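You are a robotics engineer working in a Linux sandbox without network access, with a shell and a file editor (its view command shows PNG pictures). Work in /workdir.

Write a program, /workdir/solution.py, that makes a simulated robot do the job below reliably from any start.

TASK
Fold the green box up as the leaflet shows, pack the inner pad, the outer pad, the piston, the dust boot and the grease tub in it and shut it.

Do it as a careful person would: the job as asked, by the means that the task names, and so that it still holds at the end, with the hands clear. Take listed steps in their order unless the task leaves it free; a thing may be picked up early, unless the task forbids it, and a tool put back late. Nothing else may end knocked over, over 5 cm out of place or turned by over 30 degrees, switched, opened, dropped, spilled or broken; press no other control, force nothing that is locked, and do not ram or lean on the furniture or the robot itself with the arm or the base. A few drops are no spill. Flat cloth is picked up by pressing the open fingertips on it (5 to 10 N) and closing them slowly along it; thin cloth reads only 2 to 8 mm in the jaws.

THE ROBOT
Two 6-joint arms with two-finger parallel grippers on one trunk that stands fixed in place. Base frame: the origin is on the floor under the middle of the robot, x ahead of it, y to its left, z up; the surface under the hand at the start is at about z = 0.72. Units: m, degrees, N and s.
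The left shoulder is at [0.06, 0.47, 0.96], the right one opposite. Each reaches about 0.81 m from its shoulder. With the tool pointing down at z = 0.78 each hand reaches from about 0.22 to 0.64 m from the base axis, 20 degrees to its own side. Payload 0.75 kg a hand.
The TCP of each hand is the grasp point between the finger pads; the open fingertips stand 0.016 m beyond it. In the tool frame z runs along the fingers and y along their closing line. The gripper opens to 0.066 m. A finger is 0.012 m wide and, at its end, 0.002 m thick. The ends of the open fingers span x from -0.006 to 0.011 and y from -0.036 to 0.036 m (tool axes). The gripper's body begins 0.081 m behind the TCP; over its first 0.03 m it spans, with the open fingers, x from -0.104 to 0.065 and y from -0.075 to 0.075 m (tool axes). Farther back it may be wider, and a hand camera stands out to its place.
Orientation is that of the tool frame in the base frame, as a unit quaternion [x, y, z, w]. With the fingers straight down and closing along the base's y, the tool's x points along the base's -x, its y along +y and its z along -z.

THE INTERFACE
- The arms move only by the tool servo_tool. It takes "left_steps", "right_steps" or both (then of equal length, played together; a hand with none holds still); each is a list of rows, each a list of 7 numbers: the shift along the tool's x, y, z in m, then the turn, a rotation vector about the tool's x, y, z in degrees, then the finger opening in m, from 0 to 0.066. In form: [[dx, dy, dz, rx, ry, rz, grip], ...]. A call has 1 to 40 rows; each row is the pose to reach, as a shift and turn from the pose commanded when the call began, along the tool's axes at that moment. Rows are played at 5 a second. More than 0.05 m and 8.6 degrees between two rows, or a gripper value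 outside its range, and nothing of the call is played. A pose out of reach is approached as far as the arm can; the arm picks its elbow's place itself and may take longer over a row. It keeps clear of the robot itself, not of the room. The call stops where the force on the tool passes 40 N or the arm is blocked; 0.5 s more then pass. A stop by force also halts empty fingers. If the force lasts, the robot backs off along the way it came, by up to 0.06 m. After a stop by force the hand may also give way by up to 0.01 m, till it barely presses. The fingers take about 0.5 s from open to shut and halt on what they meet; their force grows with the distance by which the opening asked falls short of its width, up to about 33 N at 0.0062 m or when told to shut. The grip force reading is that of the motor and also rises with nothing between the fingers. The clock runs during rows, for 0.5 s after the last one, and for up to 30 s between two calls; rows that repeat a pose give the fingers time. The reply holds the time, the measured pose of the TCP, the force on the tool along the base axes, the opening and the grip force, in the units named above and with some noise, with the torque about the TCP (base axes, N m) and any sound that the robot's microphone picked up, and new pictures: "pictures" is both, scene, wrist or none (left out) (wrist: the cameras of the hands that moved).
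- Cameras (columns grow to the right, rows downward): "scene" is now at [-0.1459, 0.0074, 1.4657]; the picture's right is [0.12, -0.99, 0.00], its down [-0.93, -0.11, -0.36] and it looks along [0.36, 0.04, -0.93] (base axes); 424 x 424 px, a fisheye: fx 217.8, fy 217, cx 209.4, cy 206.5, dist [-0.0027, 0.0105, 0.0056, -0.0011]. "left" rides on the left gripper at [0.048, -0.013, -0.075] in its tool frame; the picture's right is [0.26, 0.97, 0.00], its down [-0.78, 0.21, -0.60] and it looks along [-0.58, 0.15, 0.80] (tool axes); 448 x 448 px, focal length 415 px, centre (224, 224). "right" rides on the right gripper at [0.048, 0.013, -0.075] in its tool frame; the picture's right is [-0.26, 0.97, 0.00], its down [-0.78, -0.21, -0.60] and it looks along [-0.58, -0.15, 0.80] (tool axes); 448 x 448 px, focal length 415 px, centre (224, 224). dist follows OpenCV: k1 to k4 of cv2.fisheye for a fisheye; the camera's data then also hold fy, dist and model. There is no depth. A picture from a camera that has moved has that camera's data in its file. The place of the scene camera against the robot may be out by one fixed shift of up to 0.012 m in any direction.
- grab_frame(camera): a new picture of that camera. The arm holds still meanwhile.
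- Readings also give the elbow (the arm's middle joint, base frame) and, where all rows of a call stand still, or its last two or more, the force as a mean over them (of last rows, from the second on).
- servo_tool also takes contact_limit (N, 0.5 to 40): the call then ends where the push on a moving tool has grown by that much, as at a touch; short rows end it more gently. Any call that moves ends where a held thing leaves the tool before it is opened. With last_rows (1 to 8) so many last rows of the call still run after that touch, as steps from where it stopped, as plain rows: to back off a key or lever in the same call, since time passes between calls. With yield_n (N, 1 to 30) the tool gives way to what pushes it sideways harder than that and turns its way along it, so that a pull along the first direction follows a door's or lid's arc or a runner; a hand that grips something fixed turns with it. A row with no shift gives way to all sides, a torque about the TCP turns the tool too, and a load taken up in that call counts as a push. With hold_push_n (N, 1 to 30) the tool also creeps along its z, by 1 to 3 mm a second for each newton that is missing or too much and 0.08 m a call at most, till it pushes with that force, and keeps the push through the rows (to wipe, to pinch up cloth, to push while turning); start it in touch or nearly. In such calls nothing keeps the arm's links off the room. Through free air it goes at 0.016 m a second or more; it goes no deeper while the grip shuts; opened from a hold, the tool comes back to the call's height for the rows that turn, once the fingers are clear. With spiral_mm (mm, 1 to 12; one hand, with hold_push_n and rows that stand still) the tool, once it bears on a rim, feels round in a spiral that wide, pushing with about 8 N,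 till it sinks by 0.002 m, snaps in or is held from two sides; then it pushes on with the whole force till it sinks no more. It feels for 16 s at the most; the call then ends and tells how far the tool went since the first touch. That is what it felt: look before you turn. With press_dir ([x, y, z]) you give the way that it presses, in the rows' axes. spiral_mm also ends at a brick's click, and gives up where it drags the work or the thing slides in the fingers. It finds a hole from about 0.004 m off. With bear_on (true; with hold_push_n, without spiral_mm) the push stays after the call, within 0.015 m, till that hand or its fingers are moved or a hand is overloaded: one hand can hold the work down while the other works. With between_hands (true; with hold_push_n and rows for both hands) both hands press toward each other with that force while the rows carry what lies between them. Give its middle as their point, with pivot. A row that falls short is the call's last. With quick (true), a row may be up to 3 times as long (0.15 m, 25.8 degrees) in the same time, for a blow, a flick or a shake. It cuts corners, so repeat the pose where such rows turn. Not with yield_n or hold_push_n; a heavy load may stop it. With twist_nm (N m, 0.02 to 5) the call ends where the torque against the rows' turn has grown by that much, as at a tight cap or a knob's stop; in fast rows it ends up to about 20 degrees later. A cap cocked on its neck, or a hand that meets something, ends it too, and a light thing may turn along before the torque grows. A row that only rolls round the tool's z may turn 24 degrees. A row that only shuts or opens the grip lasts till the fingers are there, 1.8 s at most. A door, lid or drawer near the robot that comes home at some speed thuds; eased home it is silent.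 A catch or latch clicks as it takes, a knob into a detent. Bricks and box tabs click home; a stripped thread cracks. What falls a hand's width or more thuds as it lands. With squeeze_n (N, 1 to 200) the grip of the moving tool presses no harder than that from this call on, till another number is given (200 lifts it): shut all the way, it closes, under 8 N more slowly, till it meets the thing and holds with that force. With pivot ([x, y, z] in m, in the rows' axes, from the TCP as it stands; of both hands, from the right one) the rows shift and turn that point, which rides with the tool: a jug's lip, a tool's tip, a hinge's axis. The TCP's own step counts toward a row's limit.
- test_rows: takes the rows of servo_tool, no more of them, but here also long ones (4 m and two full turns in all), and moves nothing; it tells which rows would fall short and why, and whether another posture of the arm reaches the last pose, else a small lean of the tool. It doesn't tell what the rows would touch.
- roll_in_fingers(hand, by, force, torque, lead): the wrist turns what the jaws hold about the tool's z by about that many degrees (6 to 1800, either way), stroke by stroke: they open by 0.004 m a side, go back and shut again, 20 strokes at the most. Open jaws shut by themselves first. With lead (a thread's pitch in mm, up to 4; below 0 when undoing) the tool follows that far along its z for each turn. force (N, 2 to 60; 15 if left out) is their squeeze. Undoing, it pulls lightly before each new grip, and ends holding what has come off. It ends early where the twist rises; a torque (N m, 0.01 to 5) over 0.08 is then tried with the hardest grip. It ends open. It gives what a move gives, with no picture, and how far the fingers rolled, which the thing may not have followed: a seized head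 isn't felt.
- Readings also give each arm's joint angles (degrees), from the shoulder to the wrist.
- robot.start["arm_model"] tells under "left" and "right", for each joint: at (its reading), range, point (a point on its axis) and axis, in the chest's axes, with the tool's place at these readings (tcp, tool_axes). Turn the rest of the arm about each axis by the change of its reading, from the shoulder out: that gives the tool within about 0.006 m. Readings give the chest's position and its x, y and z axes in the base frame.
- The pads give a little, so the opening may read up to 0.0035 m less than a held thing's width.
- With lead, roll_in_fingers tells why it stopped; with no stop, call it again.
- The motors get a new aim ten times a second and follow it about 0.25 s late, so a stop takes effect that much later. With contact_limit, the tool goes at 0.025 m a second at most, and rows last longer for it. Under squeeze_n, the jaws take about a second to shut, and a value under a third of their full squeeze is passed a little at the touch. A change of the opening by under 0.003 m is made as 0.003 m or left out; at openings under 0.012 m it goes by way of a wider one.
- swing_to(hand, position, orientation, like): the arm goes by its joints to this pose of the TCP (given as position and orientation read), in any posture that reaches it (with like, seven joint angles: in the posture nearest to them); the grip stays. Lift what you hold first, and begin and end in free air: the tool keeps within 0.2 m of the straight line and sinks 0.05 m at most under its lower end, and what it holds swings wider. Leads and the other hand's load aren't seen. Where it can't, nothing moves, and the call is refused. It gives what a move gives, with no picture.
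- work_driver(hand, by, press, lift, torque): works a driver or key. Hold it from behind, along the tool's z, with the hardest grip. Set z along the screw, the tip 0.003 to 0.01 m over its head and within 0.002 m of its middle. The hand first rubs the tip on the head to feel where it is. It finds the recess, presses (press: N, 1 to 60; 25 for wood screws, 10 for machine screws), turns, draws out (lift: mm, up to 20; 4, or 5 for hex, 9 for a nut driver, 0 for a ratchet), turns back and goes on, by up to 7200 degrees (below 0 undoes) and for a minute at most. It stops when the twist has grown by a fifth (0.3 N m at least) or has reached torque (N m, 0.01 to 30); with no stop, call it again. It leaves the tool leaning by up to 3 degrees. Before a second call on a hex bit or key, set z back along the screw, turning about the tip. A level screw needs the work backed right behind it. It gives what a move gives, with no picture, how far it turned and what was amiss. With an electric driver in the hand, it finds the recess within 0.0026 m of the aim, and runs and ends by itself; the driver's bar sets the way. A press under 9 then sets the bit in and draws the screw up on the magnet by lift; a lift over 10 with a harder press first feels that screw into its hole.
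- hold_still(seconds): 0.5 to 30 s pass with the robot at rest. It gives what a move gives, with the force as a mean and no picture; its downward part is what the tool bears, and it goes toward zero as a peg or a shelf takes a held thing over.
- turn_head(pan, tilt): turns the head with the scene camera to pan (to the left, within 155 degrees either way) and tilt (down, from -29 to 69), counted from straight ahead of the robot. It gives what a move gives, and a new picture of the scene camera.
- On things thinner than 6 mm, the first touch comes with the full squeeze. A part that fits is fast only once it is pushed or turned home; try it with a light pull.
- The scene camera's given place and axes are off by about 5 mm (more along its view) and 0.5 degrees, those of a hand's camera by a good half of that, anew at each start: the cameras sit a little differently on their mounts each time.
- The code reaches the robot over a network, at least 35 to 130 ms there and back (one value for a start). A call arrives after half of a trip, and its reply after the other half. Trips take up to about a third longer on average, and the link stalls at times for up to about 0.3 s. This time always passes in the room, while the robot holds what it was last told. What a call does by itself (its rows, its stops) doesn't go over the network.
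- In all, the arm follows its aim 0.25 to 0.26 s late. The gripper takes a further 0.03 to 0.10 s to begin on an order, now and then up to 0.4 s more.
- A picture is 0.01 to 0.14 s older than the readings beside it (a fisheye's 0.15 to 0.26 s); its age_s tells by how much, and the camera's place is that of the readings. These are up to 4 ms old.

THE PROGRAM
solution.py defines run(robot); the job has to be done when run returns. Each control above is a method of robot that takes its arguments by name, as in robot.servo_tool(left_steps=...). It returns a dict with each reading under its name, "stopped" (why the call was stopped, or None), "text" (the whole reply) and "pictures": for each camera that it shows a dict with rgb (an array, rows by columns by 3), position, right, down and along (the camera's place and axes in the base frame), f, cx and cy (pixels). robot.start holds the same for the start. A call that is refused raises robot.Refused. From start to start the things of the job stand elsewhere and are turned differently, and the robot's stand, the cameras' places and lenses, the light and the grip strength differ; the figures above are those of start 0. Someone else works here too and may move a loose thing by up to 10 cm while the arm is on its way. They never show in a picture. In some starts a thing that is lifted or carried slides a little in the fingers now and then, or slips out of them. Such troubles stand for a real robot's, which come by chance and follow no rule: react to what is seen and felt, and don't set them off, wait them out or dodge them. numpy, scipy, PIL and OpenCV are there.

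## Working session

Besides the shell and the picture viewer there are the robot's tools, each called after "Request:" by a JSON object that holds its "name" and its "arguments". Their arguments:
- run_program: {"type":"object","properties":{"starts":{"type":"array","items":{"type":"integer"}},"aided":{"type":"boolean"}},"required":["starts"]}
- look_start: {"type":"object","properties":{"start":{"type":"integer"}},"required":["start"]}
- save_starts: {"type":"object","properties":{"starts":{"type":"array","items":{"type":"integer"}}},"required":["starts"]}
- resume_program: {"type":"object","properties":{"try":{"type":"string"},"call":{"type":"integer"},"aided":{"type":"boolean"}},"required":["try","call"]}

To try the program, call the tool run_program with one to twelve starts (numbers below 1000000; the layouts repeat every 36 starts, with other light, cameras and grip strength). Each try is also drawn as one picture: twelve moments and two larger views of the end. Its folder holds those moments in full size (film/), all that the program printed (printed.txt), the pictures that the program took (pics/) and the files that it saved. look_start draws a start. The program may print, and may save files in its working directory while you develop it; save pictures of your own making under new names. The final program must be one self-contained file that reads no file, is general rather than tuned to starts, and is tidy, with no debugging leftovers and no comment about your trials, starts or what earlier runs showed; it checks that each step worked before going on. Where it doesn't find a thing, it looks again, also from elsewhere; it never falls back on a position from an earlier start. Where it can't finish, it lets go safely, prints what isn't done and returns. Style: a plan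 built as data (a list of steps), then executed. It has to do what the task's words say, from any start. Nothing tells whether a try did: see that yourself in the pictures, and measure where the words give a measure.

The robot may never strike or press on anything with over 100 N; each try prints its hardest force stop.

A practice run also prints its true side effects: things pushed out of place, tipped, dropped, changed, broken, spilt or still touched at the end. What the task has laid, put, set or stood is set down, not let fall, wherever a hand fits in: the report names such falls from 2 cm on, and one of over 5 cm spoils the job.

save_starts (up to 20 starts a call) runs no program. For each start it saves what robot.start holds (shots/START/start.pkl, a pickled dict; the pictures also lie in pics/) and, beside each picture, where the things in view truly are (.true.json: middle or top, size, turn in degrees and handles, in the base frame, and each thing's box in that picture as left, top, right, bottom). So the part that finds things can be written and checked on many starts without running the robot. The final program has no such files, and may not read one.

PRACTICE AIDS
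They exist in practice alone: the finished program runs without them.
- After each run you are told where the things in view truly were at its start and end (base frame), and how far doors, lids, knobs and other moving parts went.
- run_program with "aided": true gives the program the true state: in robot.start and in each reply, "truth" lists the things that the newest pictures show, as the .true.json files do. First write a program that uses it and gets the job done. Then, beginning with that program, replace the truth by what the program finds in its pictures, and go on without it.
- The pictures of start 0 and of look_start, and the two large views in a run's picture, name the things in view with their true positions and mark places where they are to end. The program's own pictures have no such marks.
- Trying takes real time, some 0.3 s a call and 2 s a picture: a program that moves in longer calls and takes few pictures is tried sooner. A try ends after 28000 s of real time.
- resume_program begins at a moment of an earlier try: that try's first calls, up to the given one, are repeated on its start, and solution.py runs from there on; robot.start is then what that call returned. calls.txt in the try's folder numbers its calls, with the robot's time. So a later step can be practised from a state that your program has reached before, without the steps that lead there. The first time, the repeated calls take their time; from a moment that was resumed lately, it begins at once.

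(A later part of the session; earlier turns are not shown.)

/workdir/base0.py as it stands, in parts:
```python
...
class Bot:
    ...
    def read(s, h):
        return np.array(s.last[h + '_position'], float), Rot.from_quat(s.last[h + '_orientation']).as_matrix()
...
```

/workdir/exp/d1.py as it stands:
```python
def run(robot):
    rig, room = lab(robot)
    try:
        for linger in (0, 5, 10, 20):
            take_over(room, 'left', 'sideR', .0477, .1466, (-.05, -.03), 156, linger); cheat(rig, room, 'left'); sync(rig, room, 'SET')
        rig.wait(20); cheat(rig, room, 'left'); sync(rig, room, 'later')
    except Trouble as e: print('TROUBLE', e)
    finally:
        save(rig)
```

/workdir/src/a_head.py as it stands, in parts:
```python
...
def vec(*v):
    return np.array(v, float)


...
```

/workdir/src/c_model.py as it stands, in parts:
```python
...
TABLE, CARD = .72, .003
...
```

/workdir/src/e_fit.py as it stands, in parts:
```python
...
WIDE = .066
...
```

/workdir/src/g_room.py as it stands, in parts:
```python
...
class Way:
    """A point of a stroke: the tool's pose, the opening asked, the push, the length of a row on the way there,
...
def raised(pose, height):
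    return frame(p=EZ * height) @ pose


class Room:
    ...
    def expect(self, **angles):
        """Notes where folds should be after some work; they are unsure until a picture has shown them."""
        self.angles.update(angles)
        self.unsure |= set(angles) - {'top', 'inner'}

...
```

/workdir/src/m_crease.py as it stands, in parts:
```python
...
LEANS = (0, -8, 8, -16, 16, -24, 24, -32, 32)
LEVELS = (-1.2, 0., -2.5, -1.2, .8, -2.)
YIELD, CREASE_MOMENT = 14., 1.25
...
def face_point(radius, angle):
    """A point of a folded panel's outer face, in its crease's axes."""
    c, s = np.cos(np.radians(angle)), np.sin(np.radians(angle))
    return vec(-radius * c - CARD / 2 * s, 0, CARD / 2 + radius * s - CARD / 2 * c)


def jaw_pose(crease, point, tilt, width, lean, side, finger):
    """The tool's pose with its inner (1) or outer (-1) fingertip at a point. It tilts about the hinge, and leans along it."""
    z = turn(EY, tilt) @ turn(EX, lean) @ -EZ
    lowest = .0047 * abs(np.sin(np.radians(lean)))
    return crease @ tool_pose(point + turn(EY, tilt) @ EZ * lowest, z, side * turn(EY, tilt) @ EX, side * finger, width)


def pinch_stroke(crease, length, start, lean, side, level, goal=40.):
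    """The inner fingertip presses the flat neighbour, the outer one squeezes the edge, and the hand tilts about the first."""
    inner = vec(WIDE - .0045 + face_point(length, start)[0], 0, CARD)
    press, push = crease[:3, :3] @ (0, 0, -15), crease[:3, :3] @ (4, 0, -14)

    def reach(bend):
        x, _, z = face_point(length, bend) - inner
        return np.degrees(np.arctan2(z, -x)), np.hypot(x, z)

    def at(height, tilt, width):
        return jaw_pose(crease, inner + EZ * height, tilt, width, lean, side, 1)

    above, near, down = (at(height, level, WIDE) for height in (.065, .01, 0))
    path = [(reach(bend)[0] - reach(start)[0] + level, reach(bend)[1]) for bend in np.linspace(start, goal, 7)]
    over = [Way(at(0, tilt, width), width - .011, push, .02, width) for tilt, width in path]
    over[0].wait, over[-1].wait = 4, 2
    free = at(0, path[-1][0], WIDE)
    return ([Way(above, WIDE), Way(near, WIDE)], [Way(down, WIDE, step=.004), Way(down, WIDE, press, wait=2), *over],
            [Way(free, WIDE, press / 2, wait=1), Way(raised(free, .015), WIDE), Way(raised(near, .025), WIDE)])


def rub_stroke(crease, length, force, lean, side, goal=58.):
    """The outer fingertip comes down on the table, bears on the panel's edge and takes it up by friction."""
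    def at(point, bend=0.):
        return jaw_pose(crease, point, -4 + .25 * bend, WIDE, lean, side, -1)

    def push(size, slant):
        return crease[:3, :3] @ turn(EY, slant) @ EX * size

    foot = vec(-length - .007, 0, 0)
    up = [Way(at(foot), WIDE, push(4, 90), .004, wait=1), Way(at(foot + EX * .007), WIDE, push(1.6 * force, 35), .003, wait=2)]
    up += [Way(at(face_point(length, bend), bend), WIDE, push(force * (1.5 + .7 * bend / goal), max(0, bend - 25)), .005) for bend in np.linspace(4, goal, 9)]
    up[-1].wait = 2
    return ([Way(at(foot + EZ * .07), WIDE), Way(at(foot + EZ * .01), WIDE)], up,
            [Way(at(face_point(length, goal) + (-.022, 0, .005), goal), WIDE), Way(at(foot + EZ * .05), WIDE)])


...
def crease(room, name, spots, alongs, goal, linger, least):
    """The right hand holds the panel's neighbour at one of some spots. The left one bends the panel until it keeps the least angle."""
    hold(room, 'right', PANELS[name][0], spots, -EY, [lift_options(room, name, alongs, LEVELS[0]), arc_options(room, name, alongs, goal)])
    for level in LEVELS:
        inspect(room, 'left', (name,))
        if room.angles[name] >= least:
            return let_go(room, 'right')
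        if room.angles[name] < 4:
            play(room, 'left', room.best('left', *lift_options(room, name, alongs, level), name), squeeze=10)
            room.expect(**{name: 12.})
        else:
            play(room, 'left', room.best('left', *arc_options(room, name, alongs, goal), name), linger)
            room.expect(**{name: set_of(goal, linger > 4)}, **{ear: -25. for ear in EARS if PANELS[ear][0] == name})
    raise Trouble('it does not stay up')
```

```bash
cd /workdir; cat src/i_check.py src/h_survey.py src/c_model.py; cat exp/full.py exp/devkit.py
```

```text
# ---------------------------------------------------------------- checking on the box

# Folds that move together, and the shapes from which they are sought.
CHAIN = {'front': FRONT, 'back': ('back', 'lid')}
SHAPES = {'front': [(89, 79, 101)] + [(front, *rest) for front in (0, 16, 33, 51) for rest in ((0, 0), (12, 10), (28, 20), (45, 35), (53, 66))],
          'back': [(88, 93), (89, 80), (89, 68), (89, 58), (76, 72)] + [(back, lid) for back in (0, 10, 20, 32, 45, 58) for lid in (2, 15, 30, 45)]}
LENS = {'rgb': np.zeros((448, 448, 3)), 'f': 415., 'cx': 224., 'cy': 224.}


def hide_robot(room, view, camera):
    """Marks what the deck, and the arms apart from the camera's own, hide in a picture."""
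    rows, columns = view.light.shape
    uv = np.stack(np.meshgrid(np.arange(1.5, columns, 4), np.arange(1.5, rows, 4)), -1)
    deck = (np.minimum(*(view.onto(uv, z)[..., 0] for z in (.836, TABLE))) < .19).astype(np.float32)
    view.hidden = np.maximum(view.hidden, cv2.resize(deck, (columns, rows)))
    for hand in set(HANDS) - {camera}:
        arm = room.rig.arm[hand]
        P = apply(inv(view.pose), arm_balls(arm, arm.q, arm.width))
        for (u, v), depth, radius in zip(view.pixels(P), P[:, 2], RADII + .003):
            if depth > .03:
                cv2.circle(view.hidden, (int(u), int(v)), int(view.focal[0] * radius / depth) + 1, 1, -1)
    return view


def gap_between(A, B):
    """How far apart two poses of the box are, at the worse of its two ends."""
    ends = [(0, -.1, 0), (0, .2, 0)]
    return np.linalg.norm(apply(A, ends) - apply(B, ends), axis=1).max()


def still_in_place(room):
    """Looks by the head for the box round its known place. If it has gone elsewhere, that becomes its known place."""
    view = hide_robot(room, room.rig.look('scene'), 'scene')
    pose, match = find_box(view, room.angles, room.box, .14, 45)
    here, there = (Fit(view, guess, room.angles, but=room.unsure, box_spread=(.01, 4.)) for guess in (room.box, pose))
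    best = there if match > .2 and there.count > 1.2 * here.count else here
    print('head', round(match, 2), here.count, there.count, '%.2f' % best.share, round(gap_between(best.pose, room.box) * 1000))  # DEV
    if best.count > 30 and gap_between(best.pose, room.box) > .027:
        room.box = best.pose
        return False
    return True


def confirm(room):
    if not still_in_place(room):
        raise Trouble('the box has been moved')


def viewpoints(room, hand, target, loose, worked):
    """Poses of a hand that looks at a point of the box, each with a cost that grows with the doubt its picture would leave."""
    arm, options, prior = room.rig.arm[hand], [], prior_of(loose)
    view = View(LENS, np.eye(4))
    fingers = finger_mask(view, arm.mount, WIDE)
    for slant, bearings in ((0, [0]), (20, range(0, 360, 60)), (38, range(15, 360, 45))):
        for eye in (target + turn(EZ, bearing) @ turn(EY, slant) @ EZ * far for bearing in bearings for far in (.19, .26)):
            ways = [(arm.joints(pose), pose) for pose in camera_poses(hand, eye, target, 20)]
            ways = [(np.abs(q - arm.goal).max() / 150 + max(0, 1 - slack(q) / 14), pose) for q, pose in ways if slack(q) > 5 and q[4] > 12]
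            for cost, pose in sorted(ways, key=lambda way: way[0])[:4:3]:
                view.pose, view.hidden = pose @ arm.mount, fingers
                J = rim_slopes(hide_robot(room, view, hand), inv(view.pose) @ room.box, room.angles, loose)[3]
                spread = np.linalg.inv(J.T @ J / 4 + prior)
                x, y, _ = apply(inv(room.box), target)
                lever = np.array([(1, 0, 0, 0, 0, -y), (0, 1, 0, 0, 0, x), (0, 0, 0, 0, 0, .1)])
                doubt = 1000 * np.sqrt(np.trace(lever @ spread[:6, :6] @ lever.T))
                doubt += sum(np.degrees(np.sqrt(spread[6 + k, 6 + k])) for k, name in enumerate(loose) if name in worked)
                options.append((cost + doubt, pose))
    return options


def merit(fit):
    return (fit.close - .4).sum()


def fit_box(room, view, pose, loose):
    """The box in a picture, from about a pose, with a search for each unsure fold. Gives the fit and the unsure folds that it shows."""
    fit = Fit(view, pose, room.angles, loose, room.unsure, (24, 16, 10, 6, 3))
    for far in (.01, .022, .036):
        if fit.share < .78:
            shifts = [frame(p=turn(EZ, bearing) @ EX * far) for bearing in range(0, 360, 45)]
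            rough = max((Fit(view, shift @ pose, room.angles, (), room.unsure, (16, 10, 6, 3)) for shift in shifts), key=merit)
            fit = max(fit, Fit(view, rough.pose, room.angles, loose, room.unsure, (8, 5, 3)), key=merit)
    angles, sought = fit.angles, [name for name in FOLDS if name in room.unsure]
    for name in sought:
        if name in SHAPES:
            fits = [Fit(view, fit.pose, angles | dict(zip(CHAIN[name], shape)), loose, reaches=(16, 10, 6, 3), box_spread=(.001, .5)) for shape in SHAPES[name]]
            angles = max(fits, key=merit).angles
        else:
            angles[name] = find_angle(view, inv(fit.camera) @ fit.pose, angles, name, *((-60, 115) if name in EARS else (0, 102)))
    fit, shown = Fit(view, fit.pose, angles, loose, reaches=(8, 5, 3, 3)), set()
    counted = np.ones(len(fit.close), bool)
    for name in sought[::-1]:
        own = CARRIES[name][fit.panel] & counted
        if fit.close[own].sum() >= max(8, .5 * own.sum()):
            shown.add(name)
        else:
            counted &= ~own
    fit.count, fit.share = fit.close[counted].sum(), fit.close[counted].sum() / max(counted.sum(), 1)
    return fit, shown


def loose_folds(room):
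    """The folds that may have changed, each with its spread."""
    loose = {name: 4. for name, angle in room.angles.items() if abs(angle) > 2} | dict.fromkeys(room.unsure, 8.)
    return loose | {name: 6. for first in room.unsure for name in CHAIN.get(first, ())[1:] if name not in room.unsure}


def inspect(room, hand, worked=(), near=('floor',)):
    """Measures the box's pose, and its folds, by a hand's camera. The folds in worked have to show in the picture.
    A poor fit, or one far from the known place, counts only when a second picture bears it out."""
    room.unsure |= set(worked)
    tried, known, backed = [], [room.box], False
    for _ in range(5):
        frames, loose = panel_frames(room.angles), loose_folds(room)
        target = apply(room.box, np.mean([apply(frames[name], (*PANELS[name][3].mean(0), 0)) for name in worked or near], 0))
        options = [(cost, pose) for cost, pose in viewpoints(room, hand, target, loose, worked)
                   if all(np.linalg.norm((pose @ CAMERA[hand])[:3, 3] - eye) > .08 for eye in tried)]
        view = look_from(room, hand, options)
        if view is None:
            break
        tried.append(hide_robot(room, view, hand).pose[:3, 3])
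        fit, shown = max((fit_box(room, view, pose, loose) for pose in known), key=lambda pair: pair[0].count)
        note_fit(room, fit, shown)  # DEV
        if fit.count > 50 and fit.share > .6:
            moved, room.box = gap_between(room.box, fit.pose), frame(turn(EZ, yaw_of(fit.pose)), (*fit.pose[:2, 3], TABLE))
            if shown >= set(worked) and (fit.share > .72 and moved < .03 or backed and moved < .01):
                room.unsure -= shown
                room.angles |= {name: angle for name, angle in fit.angles.items() if not any(CARRIES[other][NAMES.index(name)] for other in room.unsure)}
                return
            known, backed = [room.box], True
        elif not still_in_place(room):
            known, backed = [known[0], room.box], False
    raise Trouble('the box does not look as it should')


# ---------------------------------------------------------------- looking round

# Camera places for the calibration, in the blank's axes: the eye, the point looked at, and the wrist's roll.
CALIBRATION = {'left': (((-.06, .16, .27), (0, .1, 0), -70), ((0, .1, .3), (0, 0, 0), 0), ((-.05, .12, .28), (0, .05, 0), 80)),
               'right': (((-.02, -.2, .26), (0, -.03, 0), -60), ((-.14, -.2, .22), (0, -.03, 0), 0), ((-.1, -.16, .27), (0, 0, 0), 70))}
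# Views of the bench, in the robot's axes: the hand, the eye, and the place looked at.
OVERVIEW = (('right', (.4, -.1, 1.1), (.33, -.1)), ('right', (.36, -.2, 1.1), (.53, -.1)), ('right', (.42, -.32, 1.1), (.36, -.38)),
            ('right', (.42, -.58, 1.), (.44, -.22)), ('left', (.4, .2, 1.1), (.55, .08)), ('left', (.38, .08, 1.), (.4, -.3)))
FURTHER_VIEWS = [('left' if y > .02 else 'right', (min(x, .4), y + (.1 if y > .02 else -.1), 1.08), (x, y))
                 for y in (-.15, .05, -.35, .25, .45, -.55) for x in (.28, .45, .62)]
SURE = .68


def camera_poses(hand, eye, target, step=30):
    """Tool poses that put a hand's camera at a place, looking at a point."""
    z = unit(np.asarray(target) - eye)
    for roll in range(0, 360, step):
        y = turn(z, roll) @ unit(np.cross(z, (.3, .5, .81)))
        yield frame(np.array([np.cross(y, z), y, z]).T, eye) @ inv(CAMERA[hand])


def look_from(room, hand, options):
    """A picture from the best of some poses, each given with a cost; None if the hand gets to none of them."""
    stroke = room.choose(hand, [(cost, [Way(pose, WIDE)]) for cost, pose in options], None, room=.025)[1]
    if stroke is None:
        return None
    try:
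        room.travel(hand, stroke[0].pose, WIDE)
    except Trouble:
        return None
    return room.rig.look(hand)


def look_at(room, hand, eye, target, roll=0):
    """A picture of a point from about a place, with the wrist rolled about so far."""
    arm, options = room.rig.arm[hand], []
    if room.rig.arm[OTHER[hand]].aim[1, 3] * SIDE[hand] > -.3:
        room.park(OTHER[hand])
    for back in (0, .2, .4):
        for pose in camera_poses(hand, eye + back * (SHOULDER[hand] + (.25, 0, .15) - eye), target, 12):
            q = arm.joints(pose)
            if slack(q) > 4 and q[4] > 12:
                options.append((5 * back + abs(q[5] - roll) / 60 + abs(q[3]) / 120, pose))
    return look_from(room, hand, options)


def blank_from_head(rig):
    """A picture by the head in which the flat blank shows well, and the blank's pose in it."""
    for pan, tilt in ((10, 58), (35, 55), (-20, 55)):
        rig.take(rig.robot.turn_head(pan=pan, tilt=tilt))
        scene = View(rig.reply['pictures']['scene'])
        pose, match = find_box(scene)
        if match > .4:
            return scene, Fit(scene, pose, box_spread=(.02, 5), camera_spread=(1e-4, .01)).pose
    raise Trouble('the blank is not in sight')


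def get_bearings(room):
    """Finds the blank, and calibrates both arms on it. Does that again if the blank was moved meanwhile."""
    rig = room.rig
    for hand in HANDS:
        rig.swing(hand, PARK[hand])
    scene, pose = blank_from_head(rig)
    for _ in range(3):
        room.box, room.bench, views = pose, Bench([scene], blank_solids(pose)), []
        for hand in HANDS:
            views += [look_at(room, hand, apply(pose, eye), apply(pose, target), roll) for eye, target, roll in CALIBRATION[hand]]
            room.park(hand)
        before, (scene, pose) = pose, blank_from_head(rig)
        if np.abs(apply(inv(before) @ pose, PANELS['lid'][1]) - PANELS['lid'][1]).max() < .004:
            room.box, used = calibrate(rig, list(filter(None, views)), scene, pose)
            if min(used.values()) > 1:
                room.views = [scene, *filter(None, views)]
                return
            scene, pose = blank_from_head(rig)
    raise Trouble('the arms could not be calibrated on the blank')


def survey(room):
    """Finds the parts, and maps the rest of the bench."""
    views, found = room.views, {name: (None, 0.) for name in PARTS}
    for k, (hand, eye, target) in enumerate([*OVERVIEW, *FURTHER_VIEWS]):
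        if k >= len(OVERVIEW) and min(score for _, score in found.values()) > SURE:
            break
        view = look_at(room, hand, vec(*eye), vec(*target, TABLE))
        if view:
            views.append(view)
            for name, part in PARTS.items():
                found[name] = max(found[name], part.find(view, target, .26), key=lambda pair: pair[1])
    print('parts', {n: (p is not None and p[:2, 3].round(3).tolist(), round(float(s), 2)) for n, (p, s) in found.items()}, len(views))  # DEV
    missing = [name for name, (_, score) in found.items() if score < SURE]
    if missing:
        raise Trouble('not in sight: ' + ', '.join(missing))
    room.parts = {name: pose for name, (pose, _) in found.items()}
    room.bench = Bench(views, blank_solids(room.box) + [PARTS[name].solid(pose) for name, pose in room.parts.items()])
    for hand in HANDS:
        room.park(hand)
# ---------------------------------------------------------------- the box's geometry
# Box axes: origin under the middle of the floor, X along the front wall, Y toward the lid, Z up.

TABLE, CARD = .72, .003


def _both(half):
    return half + [(-x, y) for x, y in half[::-1]]


def _panels():
    """name: (parent, hinge point, hinge axis, outline), all in the flat blank, from millimetres."""
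    table = {
        'floor': (None, (0, 0), EX, _both([(101.5, -76.5), (101.5, 76.5)])),
        'front': ('floor', (0, -76.5), -EX, _both([(101.5, -124.7), (101.5, -76.5)])),
        'top': ('front', (0, -124.7), -EX, _both([(98.5, -131.5), (98.5, -124.7)])),
        'inner': ('top', (0, -131.5), -EX, _both([(38.5, -176.3), (40, -179.3), (71.5, -179.3), (73.5, -176.3), (94.7, -176.3), (98.7, -131.5)])),
        'back': ('floor', (0, 76.5), EX, _both([(101.5, 76.5), (101.5, 124.7)])),
        'lid': ('back', (0, 124.7), EX, _both([(97.5, 124.7), (97.5, 267.8)])),
        'flap': ('lid', (0, 267.8), EX, _both([(91.8, 267.8), (81, 307.2)])),
    }
    for s, tag in ((-1, 'L'), (1, 'R')):
        def put(name, parent, point, axis, outline):
            table[name + tag] = (parent, (s * point[0], point[1]), axis, [(s * x, y) for x, y in outline][::s])
        put('side', 'floor', (101.5, 0), -s * EY, [(101.5, -73.3), (149.2, -73.3), (149.2, 73.3), (101.5, 73.3)])
        put('fear', 'side' + tag, (126, -73.3), -EX, [(104.3, -132.4), (137, -132.4), (147.2, -113), (147.2, -73.3), (104.3, -73.3)])
        put('bear', 'side' + tag, (126, 73.3), EX, [(104.3, 73.3), (147.2, 73.3), (147.2, 108), (137, 128.3), (104.3, 128.3)])
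        put('wing', 'lid', (97.2, 196), -s * EY, [(97.2, 130.5), (103, 131.8), (110, 135.1), (117, 142), (125, 152.9), (137, 173.3), (137, 246), (97.2, 260.1)])
    return {name: (parent, vec(*point, 1.5) / 1000, axis, np.array(outline, float) / 1000)
            for name, (parent, point, axis, outline) in table.items()}


PANELS = _panels()
FOLDS = [name for name in PANELS if name != 'floor']
SIDES, EARS, FRONT = ('sideR', 'sideL'), ('bearL', 'fearL', 'bearR', 'fearR'), ('front', 'top', 'inner')
SLOTS = [np.array([(s * x, y) for x, y in ((37.6, -71.8), (74, -71.8), (74, -67.4), (37.6, -67.4))][::s]) / 1000 for s in (-1, 1)]


def panel_frames(angles):
    """Where each panel's flat coordinates go in box axes, at these fold angles (degrees)."""
    F = {'floor': np.eye(4)}
    for name in FOLDS:
        parent, point, axis, _ = PANELS[name]
        a = angles.get(name, 0.)
        F[name] = F[parent] @ hinge(axis, point, a) if a else F[parent]
    return F


FIRST, LAST = None, 99
def run(robot):
    rig, room = lab(robot)
    try:
        for k in range(getattr(room, 'step', 0 if RESUME is None else 2) if FIRST is None else FIRST, min(LAST + 1, len(PLAN))):
            room.step = k; print(f'== {k} {PLAN[k][0]} | call {rig.robot.n} t {rig.reply["time"]:.0f}')
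            if not carry_out(room, PLAN[k]): print('GAVE UP'); break
            room.step = k + 1; rig.wait(.5)
    except Exception as e:
        import traceback; traceback.print_exc()
    save(rig)
import pickle, base64, zlib
class Counted:
    def __init__(s, robot, n=0): s.r, s.n, s.start, s.Refused = robot, n, robot.start, robot.Refused
    def __getattr__(s, k):
        f = getattr(s.r, k)
        def g(*a, **kw):
            s.n += 1
            return f(*a, **kw)
        return g
SHORT = {'left side': 'sideL', 'right side': 'sideR', 'front wall': 'front', 'wall top': 'top', 'inner wall': 'inner', 'back wall': 'back', 'lid': 'lid', 'lid flap': 'flap',
         'left front ear': 'fearL', 'right front ear': 'fearR', 'left back ear': 'bearL', 'right back ear': 'bearR', 'left lid wing': 'wingL', 'right lid wing': 'wingR'}
def truth_of(truth):
    A, B = {}, None
    for t in truth or []:
        if 'now' in t and t['name'][10:] in SHORT: A[SHORT[t['name'][10:]]] = t['now']
        if t['name'] == 'green box': B = t
    return A, B
SHOWN = {}
def say(rig, tag, hand=None, box=None):
    A, B = truth_of(rig.reply.get('truth'))
    s = f'{rig.robot.n} {tag:10s}'
    if hand:
        a = rig.arm[hand]; tip = apply(inv(box) @ a.pose, TIP) * 1000; aim = apply(inv(box) @ a.aim, TIP) * 1000
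        s += ' tip %.0f %.0f %.1f miss %.1f %.1f %.1f' % (*tip, *(tip - aim)) + ' F %.0f %.0f %.0f' % tuple(box[:3, :3].T @ a.force) + ' w %.1f g %.0f' % (a.width * 1000, rig.reply[hand + '_grasp_force'])
    s += " | " + " ".join(f"{k} {v:.1f}" for k, v in sorted(A.items()) if abs(v - SHOWN.get(k, 0)) > .45); SHOWN.update({k: v for k, v in A.items() if abs(v - SHOWN.get(k, 0)) > .45})
    if B: s += ' | %.0f %.0f %.0f y%.0f t%.0f' % (*np.array(B['centre']) * 1000, B['yaw'], B['tilt'])
    for k in rig.reply:
        if 'sound' in k or 'hear' in k or k != 'text' and 'click' in str(rig.reply[k])[:200]: s += f' {k}={rig.reply[k]}'
    print(s)
def dump_state(rig):
    room = getattr(rig, 'room', None)
    if room is None: return None
    return pickle.dumps({k: v for k, v in vars(room).items() if k not in ('rig', 'bench', 'views', 'note')})
def pack_bench(b): return dict(top=b.top, bare=b.bare, heights=np.round(b.heights / b.CELL).astype(np.uint8))
def unpack_bench(d):
    b = Bench.__new__(Bench); b.top, b.bare, b.heights = d['top'], d['bare'], d['heights'] * Bench.CELL
    b.places = b.CORNER + b.CELL * np.moveaxis(np.indices((*b.SHAPE[:2], 1)), 0, -1)[:, :, 0]
    b.field = (ndimage.distance_transform_edt(np.arange(b.SHAPE[2]) >= d['heights'][..., None]) - .5) * b.CELL
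    return b
def lab(robot):
    if RESUME is None:
        rig = Rig(Counted(robot)); return rig, Room(rig)
    ds = [pickle.loads(zlib.decompress(base64.b64decode(r))) for r in RESUME]
    d = min(ds, key=lambda d: abs(d['time'] - robot.start['time']) + 100 * sum(np.abs(d['arms'][h]['read'][:3, 3] - robot.start[h + '_position']).sum() for h in HANDS))
    rig = Rig(Counted(robot, d['n'])); room = Room(rig)
    for h, a in rig.arm.items(): vars(a).update(d['arms'][h])
    rig.scene_error = d['scene_error']; rig.clicks = d['clicks']; vars(room).update(d['state']); room.bench = unpack_bench(d['bench'])
    return rig, room
def save(rig):
    if getattr(rig.room, 'bench', None): rig.log.append(dict(bench=pack_bench(rig.room.bench)))
    pickle.dump(rig.log, open('log.pkl', 'wb'))
def sync(rig, room, tag='', hand=None): say(rig, tag, hand, room.box)
def truth_pose(truth, angles):
    A, B = truth_of(truth); F = panel_frames({**angles, **A}); a, b = [], []
    for t in truth or []:
        n = 'floor' if t['name'] == 'green box' else SHORT.get(t['name'][10:]) if 'now' in t else None
        if n and n[:4] != 'wing':
            o = PANELS[n][3]; a.append(apply(F[n], (*(o.min(0) + o.max(0)) / 2, CARD / 2))[:2]); b.append(t['centre'][:2])
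    if len(a) < 3: return None
    a, b = np.array(a), np.array(b); u, v = a - a.mean(0), b - b.mean(0)
    R = turn(EZ, np.degrees(np.arctan2((u[:, 0] * v[:, 1] - u[:, 1] * v[:, 0]).sum(), (u * v).sum())))
    return frame(R, (*(b.mean(0) - R[:2, :2] @ a.mean(0)), TABLE))
def note_fit(room, fit, shown):
    truth = room.rig.log[-1].get('truth'); A = truth_of(truth)[0]
    d = inv(room.box) @ fit.pose; T = truth_pose(truth, fit.angles); e = None if T is None else inv(T) @ fit.pose
    print(room.rig.robot.n, ' fit %d %.2f' % (fit.count, fit.share), 'moved %.0f %.0f %.1f' % (*d[:2, 3] * 1000, yaw_of(d)), '' if e is None else 'err %.0f %.0f %.1f' % (*e[:2, 3] * 1000, yaw_of(e)),
          ' '.join('%s %.0f(%.0f)%s' % (n, fit.angles[n], A.get(n, -99), '' if n in shown else '?') for n in FOLDS if n in room.unsure), '|',
          ' '.join('%s %.0f(%.0f)' % (n, a, A[n]) for n, a in fit.angles.items() if n in A and n not in room.unsure and abs(a - A[n]) > 3.5))
```

```bash
cd /workdir; python3 - <<'EOF'
import re
p='src/m_crease.py'; s=open(p).read()
a=s.index('def pinch_stroke'); b=s.index('def rub_stroke')
s=s[:a]+'''def pinch_stroke(crease, length, start, lean, side, level, goal=40.):
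    """The outer fingertip slides up to the panel's edge, the inner one presses the flat neighbour, and the hand squeezes and tilts about that one."""
    inner = vec(WIDE - .0015 + face_point(length, start)[0], 0, CARD)
    touch, push = crease[:3, :3] @ (3.5, 0, -3), crease[:3, :3] @ (5, 0, -17)

    def reach(bend):
        x, _, z = face_point(length, bend) - inner
        return np.degrees(np.arctan2(z, -x)), np.hypot(x, z)

    def at(tilt, width, back=0., height=0.):
        return jaw_pose(crease, inner + (-back, 0, height), tilt, width, lean, side, 1)

    above, near, down = (at(level, WIDE, .005, height) for height in (.065, .01, 0))
    path = [(reach(bend)[0] - reach(start)[0] + level, reach(bend)[1]) for bend in start + (goal - start) * vec(0, .04, .1, .2, .36, .56, .78, 1)]
    over = [Way(at(tilt, width), width - min(.006 + .003 * k, .015), push, .02, width, wait=2 * (k in (0, 7))) for k, (tilt, width) in enumerate(path)]
    tilt, width = path[-1]
    return ([Way(above, WIDE), Way(near, WIDE)],
            [Way(down, WIDE, step=.004), Way(down, WIDE, touch * (0, 0, 1)), Way(at(level, WIDE), WIDE, touch, .002, wait=1), Way(at(level, WIDE), WIDE, push, wait=1), *over],
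            [Way(at(tilt, width, 0, .004), width - .006, width=width), Way(at(tilt, WIDE, 0, .01), WIDE, wait=1), Way(at(tilt, WIDE, 0, .02), WIDE),
             Way(raised(near, .025), WIDE)])


'''+s[b:]
s=s.replace("LEVELS = (-1.2, 0., -2.5, -1.2, .8, -2.)","LEVELS = (-2.8, -2.3, -3.3, -1.8, -2.8, -1.2, -2.5)")
s=s.replace("squeeze=10)\n            room.expect","squeeze=13)\n            room.expect")
open(p,'w').write(s)
p='src/g_room.py'; s=open(p).read()
s=s.replace("self.unsure |= set(angles) - {'top', 'inner'}","self.unsure |= set(angles) - {'top', 'inner', 'lid'}")
open(p,'w').write(s)
EOF
cat src/n_ears.py src/o_front.py
```

```text
# ---------------------------------------------------------------- folding an ear in
# An ear's axes: origin at the foot of its hinge, x along the side wall, y into the box, z up the hinge.
# One finger sweeps round the hinge behind the ear, and then pinches it to the wall against the other.

EAR_TOP = .0457


def ear_axes(room, name):
    side = PANELS[name][0]
    across, along = np.sign(PANELS[side][1][0]), -np.sign(PANELS[name][1][1])
    T = room.box @ panel_frames(room.angles)[side]
    return apply(T, (PANELS[side][1][0], PANELS[name][1][1], CARD / 2)), T[:3, :3] @ np.array([along * EY, EZ, across * EX]).T


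def ear_stroke(foot, axes, z, side, start, goal, radius=.035, depth=.016):
    """The stroke that takes an ear from start to goal and back until it stands free."""
    wall, inward, up = axes.T
    R = tool_pose(np.zeros(3), z, side * inward * (1, 1, 0))[:3, :3]
    pusher, other = (finger_end(depth) * (1, s, 1) @ R.T for s in (side, -side))
    closing = side * R[:, 1]

    def pushing(angle, gap):
        c, s = np.cos(np.radians(angle)), np.sin(np.radians(angle))
        along, behind = -c * wall + s * inward, -s * wall - c * inward
        out = np.interp(angle, (-50, 0), (.025, radius))
        tip = foot + up * (EAR_TOP - depth) + along * (out - (pusher @ along).mean()) + behind * (CARD / 2 + gap - (pusher @ behind).min())
        return tip, (np.dot(tip - foot, inward) + (other @ inward).max() + CARD / 2) / np.dot(closing, inward)

    def at(angle, gap=0., height=0.):
        tip, width = pushing(angle, gap)
        if angle < 90:
            width = pushing(min(90, angle + 40), gap)[1]
        width = np.clip(width + np.interp(angle, (100, 135), (.012, -.001)), 0, WIDE)
        return frame(R, tip + EZ * height - R @ (TIP + EY * side * width / 2)), width

    first = min(start, 0) if start < 40 else start
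    ways = [at(first, .008, .05), at(first, .008, -.004)] + [at(a, 0, np.interp(a, (40, 110), (-.004, 0))) for a in np.arange(first, goal, 11.)] + [at(goal)]
    stroke = [Way(pose, width, step=.01 if k else .025) for k, (pose, width) in enumerate(ways)]
    stroke[-1].grip, stroke[-1].wait = 0., 3
    return stroke + [Way(*at(a, gap, height), step=.015) for a, gap, height in ((160, 0, 0), (140, 0, 0), (120, 0, 0), (100, .002, 0), (90, .004, .005), (90, .004, .05))]


def ear_options(room, name, goal=172):
    foot, axes = ear_axes(room, name)
    outward, wall = unit(-axes[:, 1] * (1, 1, 0)), axes[:, 0]
    options = []
    for tilt in (8, 0, -8):
        for lean in (-16, -24, -32, -39):
            z = -unit(EZ + outward * np.tan(np.radians(tilt)) + wall * np.tan(np.radians(lean)))
            options += [(abs(lean) / 20 + (8 - tilt) / 16, ear_stroke(foot, axes, z, side, room.angles.get(name, 0.), goal)) for side in (1, -1)]
    return options, (name, PANELS[name][0])


def fold_ear(room, name, least=74):
    """One hand holds the floor and backs the side wall, and the other takes the ear round."""
    side, (x, y, _) = PANELS[name][0], np.sign(PANELS[name][1])
    hand = 'left' if y > 0 else 'right'
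    room.angles[side] = 84.
    hold(room, OTHER[hand], 'floor', [(x * .1045, -y * far) for far in (.055, .04, .028, .015)], -y * EY, [ear_options(room, name)], backing=True)
    for _ in range(4):
        inspect(room, hand, (name,))
        if room.angles[name] >= least:
            return let_go(room, OTHER[hand])
        stroke = room.best(hand, *ear_options(room, name), name)
        room.travel(hand, stroke[0].pose, stroke[0].grip)
        if room.rig.follow(hand, stroke[1:-12]) and room.rig.follow(hand, stroke[-12:-6], squeeze_n=12):
            sync(room.rig, room, name, hand)  # DEV
            room.rig.follow(hand, stroke[-6:], squeeze_n=200)
        back_off(room, hand)
        room.expect(**{name: 90.})
    raise Trouble('it does not stay in')


def upright_options(room, name):
    """Strokes that push a side wall in until its ears stand on the floor."""
    outward, options = np.sign(PANELS[name][1][0]) * EX, []
    for along in (-.04, -.015, .015, .04):
        for lean in LEANS:
            for tilt in (10, 0):
                for y in (EY, -EY):
                    R = tool_pose(np.zeros(3), -(EZ + outward * np.tan(np.radians(tilt)) + EY * np.tan(np.radians(lean))), y)[:3, :3]
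                    shut = np.vstack([finger_end(.015 / -R[2, 2]) * (1, s, 1) for s in (1, -1)]) @ R.T
                    far, near = (room.box @ frame(R, outward * (x - (shut @ outward).min()) + (0, along, .032) - R @ TIP) for x in (.124, .099))
                    options.append((abs(lean) / 20 + (10 - tilt) / 10, [Way(raised(far, .05), 0.), Way(far, 0.), Way(near, 0., room.box[:3, :3] @ outward * -2, .004, wait=4),
                                                                         Way(far, 0., step=.005), Way(raised(far, .05), 0.)]))
    return options, (name,)


def set_upright(room, name, least=87):
    """A side wall stays where it is left, within some degrees, and must not lean out when the inner wall comes down over its ear."""
    if name not in room.unsure and room.angles[name] >= 90:
        return
    hold(room, 'left', 'floor', [(0, .04), (0, 0)], EY, [upright_options(room, name)])
    inspect(room, 'right', (name,))
    for _ in range(3):
        stroke = room.best('right', *upright_options(room, name), name)
        room.travel('right', stroke[0].pose, 0.)
        room.rig.follow('right', stroke[1:2])
        room.rig.settle('right')
        sync(room.rig, room, 'far', 'right')  # DEV
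        room.rig.follow('right', stroke[2:3])
        sync(room.rig, room, 'near', 'right')  # DEV
        room.rig.follow('right', stroke[3:])
        room.expect(**{name: 91.})
        inspect(room, 'right', (name,))
        if room.angles[name] >= least:
            return let_go(room, 'left')
    raise Trouble('it leans out')


# ---------------------------------------------------------------- raising the front wall and rolling the inner wall over
# The tool leans out over the front, so that its fingers are a ramp under the inner wall's edge.

RIDGE, INNER_HINGE, INNER_EDGE = -.1247, -.1315, -.1763
FRONT_WALL = ('front', 'top', 'inner', 'floor', 'fearL', 'fearR')


def front_frames(front, top, inner):
    return panel_frames({'front': front, 'top': top, 'inner': inner})


def front_jaws(room, tip, tilt, lean, side, finger, width):
    """The tool's pose with its inner (1) or outer (-1) fingertip at a point of the box."""
    R = turn(EX, tilt)
    lowest = .0047 * abs(np.sin(np.radians(lean)))
    return room.box @ tool_pose(tip + R @ EZ * lowest, R @ turn(EY, lean) @ -EZ, side * R @ EY, side * finger, width)


def under_edge(along, shape, overlap, slope):
    """Where a fingertip is that carries the inner wall's edge on a face rising at this slope, or pushes the wall once that is steeper."""
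    T = front_frames(*shape)['inner']
    steep = np.radians(max(slope, sum(shape)))
    return apply(T, (along, INNER_EDGE, 0)) + overlap * vec(0, np.cos(steep), -np.sin(steep))


def scoop_stroke(room, along, lean, side, tilt=36, goal=80):
    """The outer fingertip gets under the edge and swings the front wall up."""
    def at(tip, push=(0, 0), step=.025):
        return Way(front_jaws(room, tip, tilt, lean, side, -1, .03), .03, room.box[:3, :3] @ (0, *push), step)

    slope, (start, top, inner) = 84 - tilt, (room.angles.get(name, 0.) for name in ('front', 'top', 'inner'))
    foot = under_edge(along, (start, top, inner), .013, slope)
    foot[2] = max(foot[2], .004)
    arc = [under_edge(along, (front, min(26, top + .5 * (front - start)), inner + min(6, .3 * (front - start))), .013, slope) for front in np.linspace(start + 5, goal, 9)]
    stroke = [at(foot + (0, -.025, .07)), at(foot + (0, -.025, .01)), at(foot - EY * .025, step=.005), at(foot, step=.006)]
    stroke += [at(tip, (2, 1), .012) for tip in arc]
    rest = under_edge(along, (set_of(goal) - 8, top, inner), .005, slope)
    return stroke + [at(tip, step=.02) for tip in arc[-2:3:-1]] + [at(rest), at(rest + (0, -.025, .01)), at(rest + (0, -.03, .05))]


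def roll_stroke(room, along, lean, side):
    """The inner fingertip stands the front wall up, wipes the inner wall over and down until its tabs meet the floor,
    and lands on the floor before it. The outer finger backs the front wall."""
    def at(front, top, inner, reach, push, shift=(0, 0, 0), step=.01):
        angle = front + top + inner
        tilt = np.interp(angle, (170, 205, 240), (35, 8, -12))
        tip = under_edge(along, (front, top, inner), INNER_HINGE - INNER_EDGE - reach, 113 - tilt) + shift
        tip = tip - turn(EX, tilt)[:, 1] * np.interp(angle, (150, 200), (.002, 0))
        width = np.clip(backed(tip, tilt, front) + np.interp(angle, (190, 215), (.008, 0)), .018, WIDE - .002)
        return Way(front_jaws(room, tip, tilt, lean, side, 1, width), width, room.box[:3, :3] @ (0, *push), step, wait=int(front > 85))

    front, top, inner = (room.angles[name] for name in ('front', 'top', 'inner'))
    stroke = [at(front, top, inner, .025, (0, 0), shift, .025) for shift in ((0, -.05, .04), (0, -.025, 0))]
    stroke += [at(max(front, angle), top + more, inner + more, .02, (more * .5, 0)) for angle, more in ((0, 0), (50, 2), (66, 4), (80, 5), (89, 7))]
    stroke += [at(90, max(top + 7, shape[0]), max(inner + 7, shape[1]), reach, push) for *shape, reach, push in (
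        (42, 15, .022, (5, -3)), (62, 17, .025, (3, -6)), (82, 20, .028, (1, -8)), (96, 26, .031, (2, -7)), (98, 40, .035, (3, -5)),
        (98, 52, .04, (4, -3)), (98, 59, .047, (4, -3)))]
    return stroke


def backed(tip, tilt, front):
    """The opening at which the outer finger touches the front wall, with the inner fingertip at a point."""
    _, closing, up = turn(EX, tilt).T
    wall = front_frames(front, 0, 0)['front']
    corner = apply(wall, (tip[0], RIDGE, 0)) - tip
    by_tip = -np.dot(corner, wall[:3, 2]) / np.dot(closing, wall[:3, 2])
    return max(by_tip, -np.dot(corner, closing) - .1 * np.dot(corner, up)) if np.dot(corner, up) > 0 else by_tip


def pinch_way(room, along, lean, side):
    """The fingers squeeze the inner wall to the front wall; the inner one is a ramp that helps the tabs over the floor."""
    tip = vec(along, -.066, .004)
    width = backed(tip, -12, 90)
    return Way(front_jaws(room, tip, -12, lean, side, 1, width), 0., room.box[:3, :3] @ (0, 2, -3), .005, width, 5)


def seat_ways(room, along, lean, side):
    """The fingers rub the pinched double wall down: first from where they pinched it, then from higher up."""
    def at(tilt, height, push):
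        return Way(front_jaws(room, vec(along, -.0733, height), tilt, lean, side, 0, 0), 0., -EZ * push, .005, .009, 4)

    return [at(-8, .008, 8), at(-4, .008, 16), at(-5, .008, 24), at(-3, .01, 0), at(4, .026, 0), at(4, .024, 12), at(-5, .02, 24)]


def front_options(stroke_of, room):
    return [(abs(lean) / 20 + abs(along) * 10, stroke_of(room, along, lean, side)) for along in (0, -.02, .02) for lean in LEANS[:7] for side in (1, -1)]


def lift_front(room):
    """Takes the inner wall's edge off the table; the bend goes into the crease behind it."""
    crease = room.box @ frame(p=(0, -.0034, 0)) @ crease_axes('top', 0)
    options = [(abs(lean) / 8, rub_stroke(crease, .0482, crease_size('inner')[1], lean, side)) for lean in LEANS[:5] for side in (1, -1)]
    play(room, 'right', room.best('right', options, FRONT_WALL, 'inner wall'))
    room.expect(front=0., top=12., inner=10.)


def raise_front(room):
    stroke = room.best('right', front_options(scoop_stroke, room), FRONT_WALL, 'front wall')
    room.travel('right', stroke[0].pose, stroke[0].grip)
    room.rig.follow('right', stroke[:2])
    room.rig.settle('right')
    room.rig.follow('right', stroke[2:])
    back_off(room, 'right')
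    room.expect(front=33., top=12., inner=10.)


def seat_tabs(room, ways):
    """Rubs the double wall down until its tabs click into their slots, and lets go of it."""
    rig, arm = room.rig, room.rig.arm['right']
    for squeeze in (14, 20, 9):
        if rig.clicks < 2:
            rig.follow('right', ways[:2], squeeze_n=7)
            rig.follow('right', ways[1:], squeeze_n=squeeze)
            sync(rig, room, 'seat', 'right')  # DEV
    free = raised(arm.aim, max(0, apply(arm.pose, TIP)[2] - apply(arm.aim, TIP)[2]))
    rig.follow('right', [Way(free, 0., wait=1), Way(free, .015, wait=3), Way(raised(free, .015), .02, step=.006)])
    rig.follow('right', [Way(raised(free, .03), .03), Way(raised(free, .08), .03)], squeeze_n=200)
    room.expect(front=89., top=80., inner=100.)


def roll_over(room):
    """Rolls the inner wall over, pinches it until its creases have given way, and seats it in the same grip."""
    rig = room.rig
    stroke = room.best('right', front_options(lambda *how: (roll_stroke(*how), [pinch_way(*how)], seat_ways(*how)), room), FRONT_WALL, 'inner wall')
    (above, *roll), pinch, seat = stroke
    room.travel('right', above.pose, above.grip)
    rolled = rig.follow('right', roll, squeeze_n=200)
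    sync(rig, room, 'roll', 'right')  # DEV
    if rolled and rig.follow('right', pinch):
        rig.wait(9)
        sync(rig, room, 'pinch', 'right')  # DEV
        rig.follow('right', seat[:3], squeeze_n=14)
        sync(rig, room, 'rub', 'right')  # DEV
        seat_tabs(room, seat[3:])
    back_off(room, 'right')
    room.expect(front=89., top=80., inner=100.)


def seat_again(room):
    ways = room.best('right', front_options(seat_ways, room), FRONT_WALL, 'inner wall')[4:]
    room.travel('right', raised(ways[0].pose, .06), .03)
    room.rig.follow('right', [Way(ways[0].pose, .03)])
    room.rig.settle('right')
    seat_tabs(room, ways[:1] + ways)


def fold_front(room):
    """The left hand holds the floor, and the right one takes the front wall on from where it stands."""
    hold(room, 'left', 'floor', [(0, .055), (0, .04)], EY, lean=34)
    for _ in range(8):
        inspect(room, 'right', ('front',))
        front, top, inner = (room.angles[name] for name in FRONT)
        if front > 78 and room.rig.clicks >= 2:
            room.angles.update(front=89.5, top=80., inner=100.)
            return let_go(room, 'left')
        if front > 78:
            seat_again(room)
        elif front > 22:
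            roll_over(room)
        elif under_edge(0, (front, top, inner), 0, 0)[2] > .005:
            raise_front(room)
        else:
            lift_front(room)
    raise Trouble('the tabs have not clicked')
```

```bash
cd /workdir; cat dev.py; cat /tmp/d1.py
```

```text
import glob,os,sys,pickle,json
_here=os.path.dirname(os.path.abspath(__file__))
for _f in sorted(glob.glob(_here+'/src/[a-y]_*.py')): exec(compile(open(_f).read(),_f,'exec'))
np.set_printoptions(precision=3,suppress=True,linewidth=170)
exec(open(_here+'/exp/devkit.py').read())
def load(run,start="*"): return pickle.load(open(sorted(glob.glob(f"{_here}/runs/{int(run):03d}_start{start}"))[0]+"/log.pkl","rb"))
def sheet(ims,cols,path='v/a.png',scale=1.):
    ims=[cv2.resize(i,None,fx=scale,fy=scale,interpolation=cv2.INTER_CUBIC if scale>1 else cv2.INTER_AREA) for i in ims]
    H=max(i.shape[0] for i in ims); W=max(i.shape[1] for i in ims); rows=-(-len(ims)//cols)
    g=np.zeros((H*rows,W*cols,3),np.uint8)
    for k,i in enumerate(ims): g[k//cols*H:k//cols*H+i.shape[0],k%cols*W:k%cols*W+i.shape[1]]=i
    cv2.imwrite(path,g[...,::-1])
def gam(i,g=.6): return (255*(i/255.)**g).astype(np.uint8)
def draw(view,C,B,angles={},scale=1):
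    im=cv2.resize(gam(np.clip(view.rgb,0,255),.75),None,fx=scale,fy=scale,interpolation=cv2.INTER_CUBIC)
    panel,P,uv,n=visible_rim(view,inv(C)@B,panel_frames(angles))
    for (u,v) in (uv+.5)*scale-.5: cv2.circle(im,(int(round(u)),int(round(v))),1,(255,0,255),-1)
    return im
def view_of(e):
    v=View(e['pic'],e['pose']); v.hidden=np.unpackbits(e['hidden'])[:v.light.size].reshape(v.light.shape).astype(np.float32); v.hand=e['snap']; v.q=e['q']; return v
def arm_of(e,h):
    a=Arm(h); vars(a).update(e['arms'][h]); return a
def box_of(e):
    s=pickle.loads(e['state']); return s['box'] if isinstance(s,dict) else s
def tips(run,h,lo=0,hi=999):
    for e in load(run):
        if 'reply' in e and lo<=e['n']<=hi and e['state'] and box_of(e) is not None:
            a=arm_of(e,h); B=box_of(e); T=inv(B)@a.pose
            print(e['n'],*[(apply(T,TIP+EY*s*a.width/2)*1000).round(1) for s in (-1,1)],'z',T[:3,2].round(2),'F',(B[:3,:3].T@a.force).round(),'g',e['reply'][h+'_grasp_force'],'w',round(a.width*1000,1),'ask',round(a.grip*1000,1))
def dry(run,start,n=9999):
    A=load(run,start); e=[e for e in A if 'reply' in e and e['n']<=n][-1]
    rig=Rig.__new__(Rig); rig.arm={h:arm_of(e,h) for h in HANDS}; rig.log=[]; rig.carrying=False; rig.clicks=e.get('clicks',0); rig.reply=e['reply']; rig.rows=0; rig.trace=[]; rig.scene_error=e['scene_error']
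    def send(tracks,**o):
        rig.rows+=max(map(len,tracks.values()))+3
        for h,t in tracks.items():
            a=rig.arm[h]; a.command,a.grip=t[-1]; a.q=a.goal; a.width=a.grip
        return True
    rig.send=send; rig.look=lambda c:None; rig.wait=lambda s:setattr(rig,"rows",rig.rows+5*s); room=Room(rig); vars(room).update(pickle.loads(e['state'])); room.bench=unpack_bench(A[-1]['bench'])
    return rig,room
def sync(*a): pass
_base={}
def fresh(box,angles,src=(65,0),parts=False):
    if src not in _base: _base[src]=dry(*src)
    rig,room=_base[src]; room.box=frame(turn(EZ,box[2]),(box[0],box[1],TABLE)); room.angles=dict(angles)
    if not parts: room.parts={}
    for h,a in rig.arm.items(): a.q=a.goal=a.joints(PARK[h]); a.command=PARK[h]; a.grip=a.width=0.
    return rig,room
def trial(box,angles,f,src=(65,0)):
    import io,contextlib,re
    rig,room=fresh(box,angles,src); o=io.StringIO()
    with contextlib.redirect_stdout(o):
        try: r=f(room)
        except Trouble as e: r=np.inf
    if r is None: r=sum(map(float,re.findall(r'cost (\S+)',o.getvalue())))
    return '  -  ' if r>99 else '%5.1f'%r
def table(title,angles,fs,xs=(.36,.38,.40,.42),ys=(-.02,.02,.06,.1,.14,.18),yaw=0,src=(65,0)):
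    print(title,'yaw',yaw,'| y',ys)
    for x in xs: print('%.2f'%x,' | '.join(''.join(trial((x,y,yaw),angles,f,src) for y in ys) for f in fs),flush=True)
def map_picture(b,k=3):
    im=cv2.applyColorMap(np.clip(b.heights*255/.16,0,255).astype(np.uint8),cv2.COLORMAP_JET)[...,::-1].copy()
    im[b.heights==0]=(90,90,90); im[b.bare]=(230,210,170); im[~b.top]=0
    im=cv2.resize(im[::-1,::-1],None,fx=k,fy=k,interpolation=cv2.INTER_NEAREST)
    for y in np.arange(-.7,.7,.1): im[::6,int((.757-y)/.006*k)]=255 if abs(y)>.01 else (255,0,255)
    for x in np.arange(.2,.8,.1): im[int((.877-x)/.006*k),::6]=255
    return im
def why(room,hand,stroke,touch):
    arm,other=room.rig.arm[hand],room.rig.arm[OTHER[hand]]; js=[None]
    for w in stroke: js.append(arm.joints(w.pose,js[-1]))
    js=js[1:]; s=[slack(q) for q in js]; k=int(np.argmin(s)); out='slack %.0f@%d %s'%(s[k],k,None if js[k] is None else js[k].round())
    others=arm_balls(other,other.q,other.width); G={}
    for k,(q,w) in enumerate(zip(js,stroke)):
        if q is None: continue
        b=arm_balls(arm,q,w.width)
        g=dict(deck=distances(b,[DECK])-RADII,things=room.bench.clearance(b)-RADII,other=(np.linalg.norm(b[:,None]-others,axis=2)-RADII).min(1)-.004-RADII,
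               body=(distances(b,[BENCH]+room.panels())-RADII)[~ON_FINGER],fing=(distances(b,room.panels(touch))-RADII)[ON_FINGER])
        for n,v in g.items(): G[n]=min(G.get(n,(9,0)),(v.min(),k))
    return out+' '+' '.join('%s %.0f@%d'%(n,v*1000,k) for n,(v,k) in G.items() if v<.012)
def shot(s):
    d=pickle.load(open(f'{_here}/shots/{s}/start.pkl','rb')); T={}
    for f in glob.glob(f'{_here}/shots/{s}/pics/*.true.json'):
        T.update({t['name']:t for t in json.load(open(f))['things']})
    V={}
    for c,p in d['pictures'].items():
        v=V[c]=View(p); v.hand=c
        if c!='scene': v.hidden=finger_mask(v,CAMERA[c],WIDE,14)
    return V,T
def snaps(run,s='*'):
    L=load(run,s); E=[e for e in L if 'snap' in e]; last=[e for e in L if 'reply' in e][-1]; T={}; V=[]
    for e in E:
        v=view_of(e); v.truth={t['name']:t for t in e['truth'] or []}; T.update(v.truth)
        if e['snap']!='scene':
            a=arm_of(last,e['snap']); v.pose=a.true_pose(e['q'])@a.mount
        V.append(v)
    return V,T
def rectify(v,c,half,z,cell=.001,yaw=0):
    g=np.arange(-half,half,cell); x,y=np.meshgrid(g,g); R=turn(EZ,yaw)
    P=np.stack([x,y,0*x],-1)@R.T+(c[0],c[1],z)
    return np.clip(sample(v.rgb,v.project(P)),0,255).astype(np.uint8)
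import sys; sys.path.insert(0,'/workdir')
import dev; from dev import *
import time
def fake(room,name,places,over):
    h,g,p=choose_move(room,name,places,over); room.parts[name]=p
def insp(room,hand,worked=(),near=('floor',)):
    room.unsure|=set(worked)
    for n in room.unsure: room.angles.setdefault(n,0.)
    if 'front' in worked: [room.angles.setdefault(n,0.) for n in FRONT]
    loose = {name: 4. for name, angle in room.angles.items() if abs(angle) > 2} | {name: 8. for name in worked}
    frames = panel_frames(room.angles); t=time.time()
    target = apply(room.box, np.mean([apply(frames[name], (*PANELS[name][3].mean(0), 0)) for name in worked or near], 0))
    o=viewpoints(room,hand,target,loose,worked); room.rig.look=lambda c:1; ok=look_from(room,hand,o); print('   inspect',worked,len(o),ok,room.note[:28],(room.rig.arm[hand].aim@CAMERA[hand])[:3,2].round(2),'%.1fs'%(time.time()-t))
    room.unsure=set()
    if room.angles.get('top')==80: room.rig.clicks=2
dev.move_part=fake; dev.confirm=lambda r:None; dev.inspect=insp; dev.still_in_place=lambda r:True
rig,room=dry(65,int(sys.argv[1])); room.unsure=set()
class R: Refused=KeyboardInterrupt
rig.robot=R
for st in PLAN[2:]:
    print('==',st[0],rig.rows//5)
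    if not carry_out(room,st): break
```

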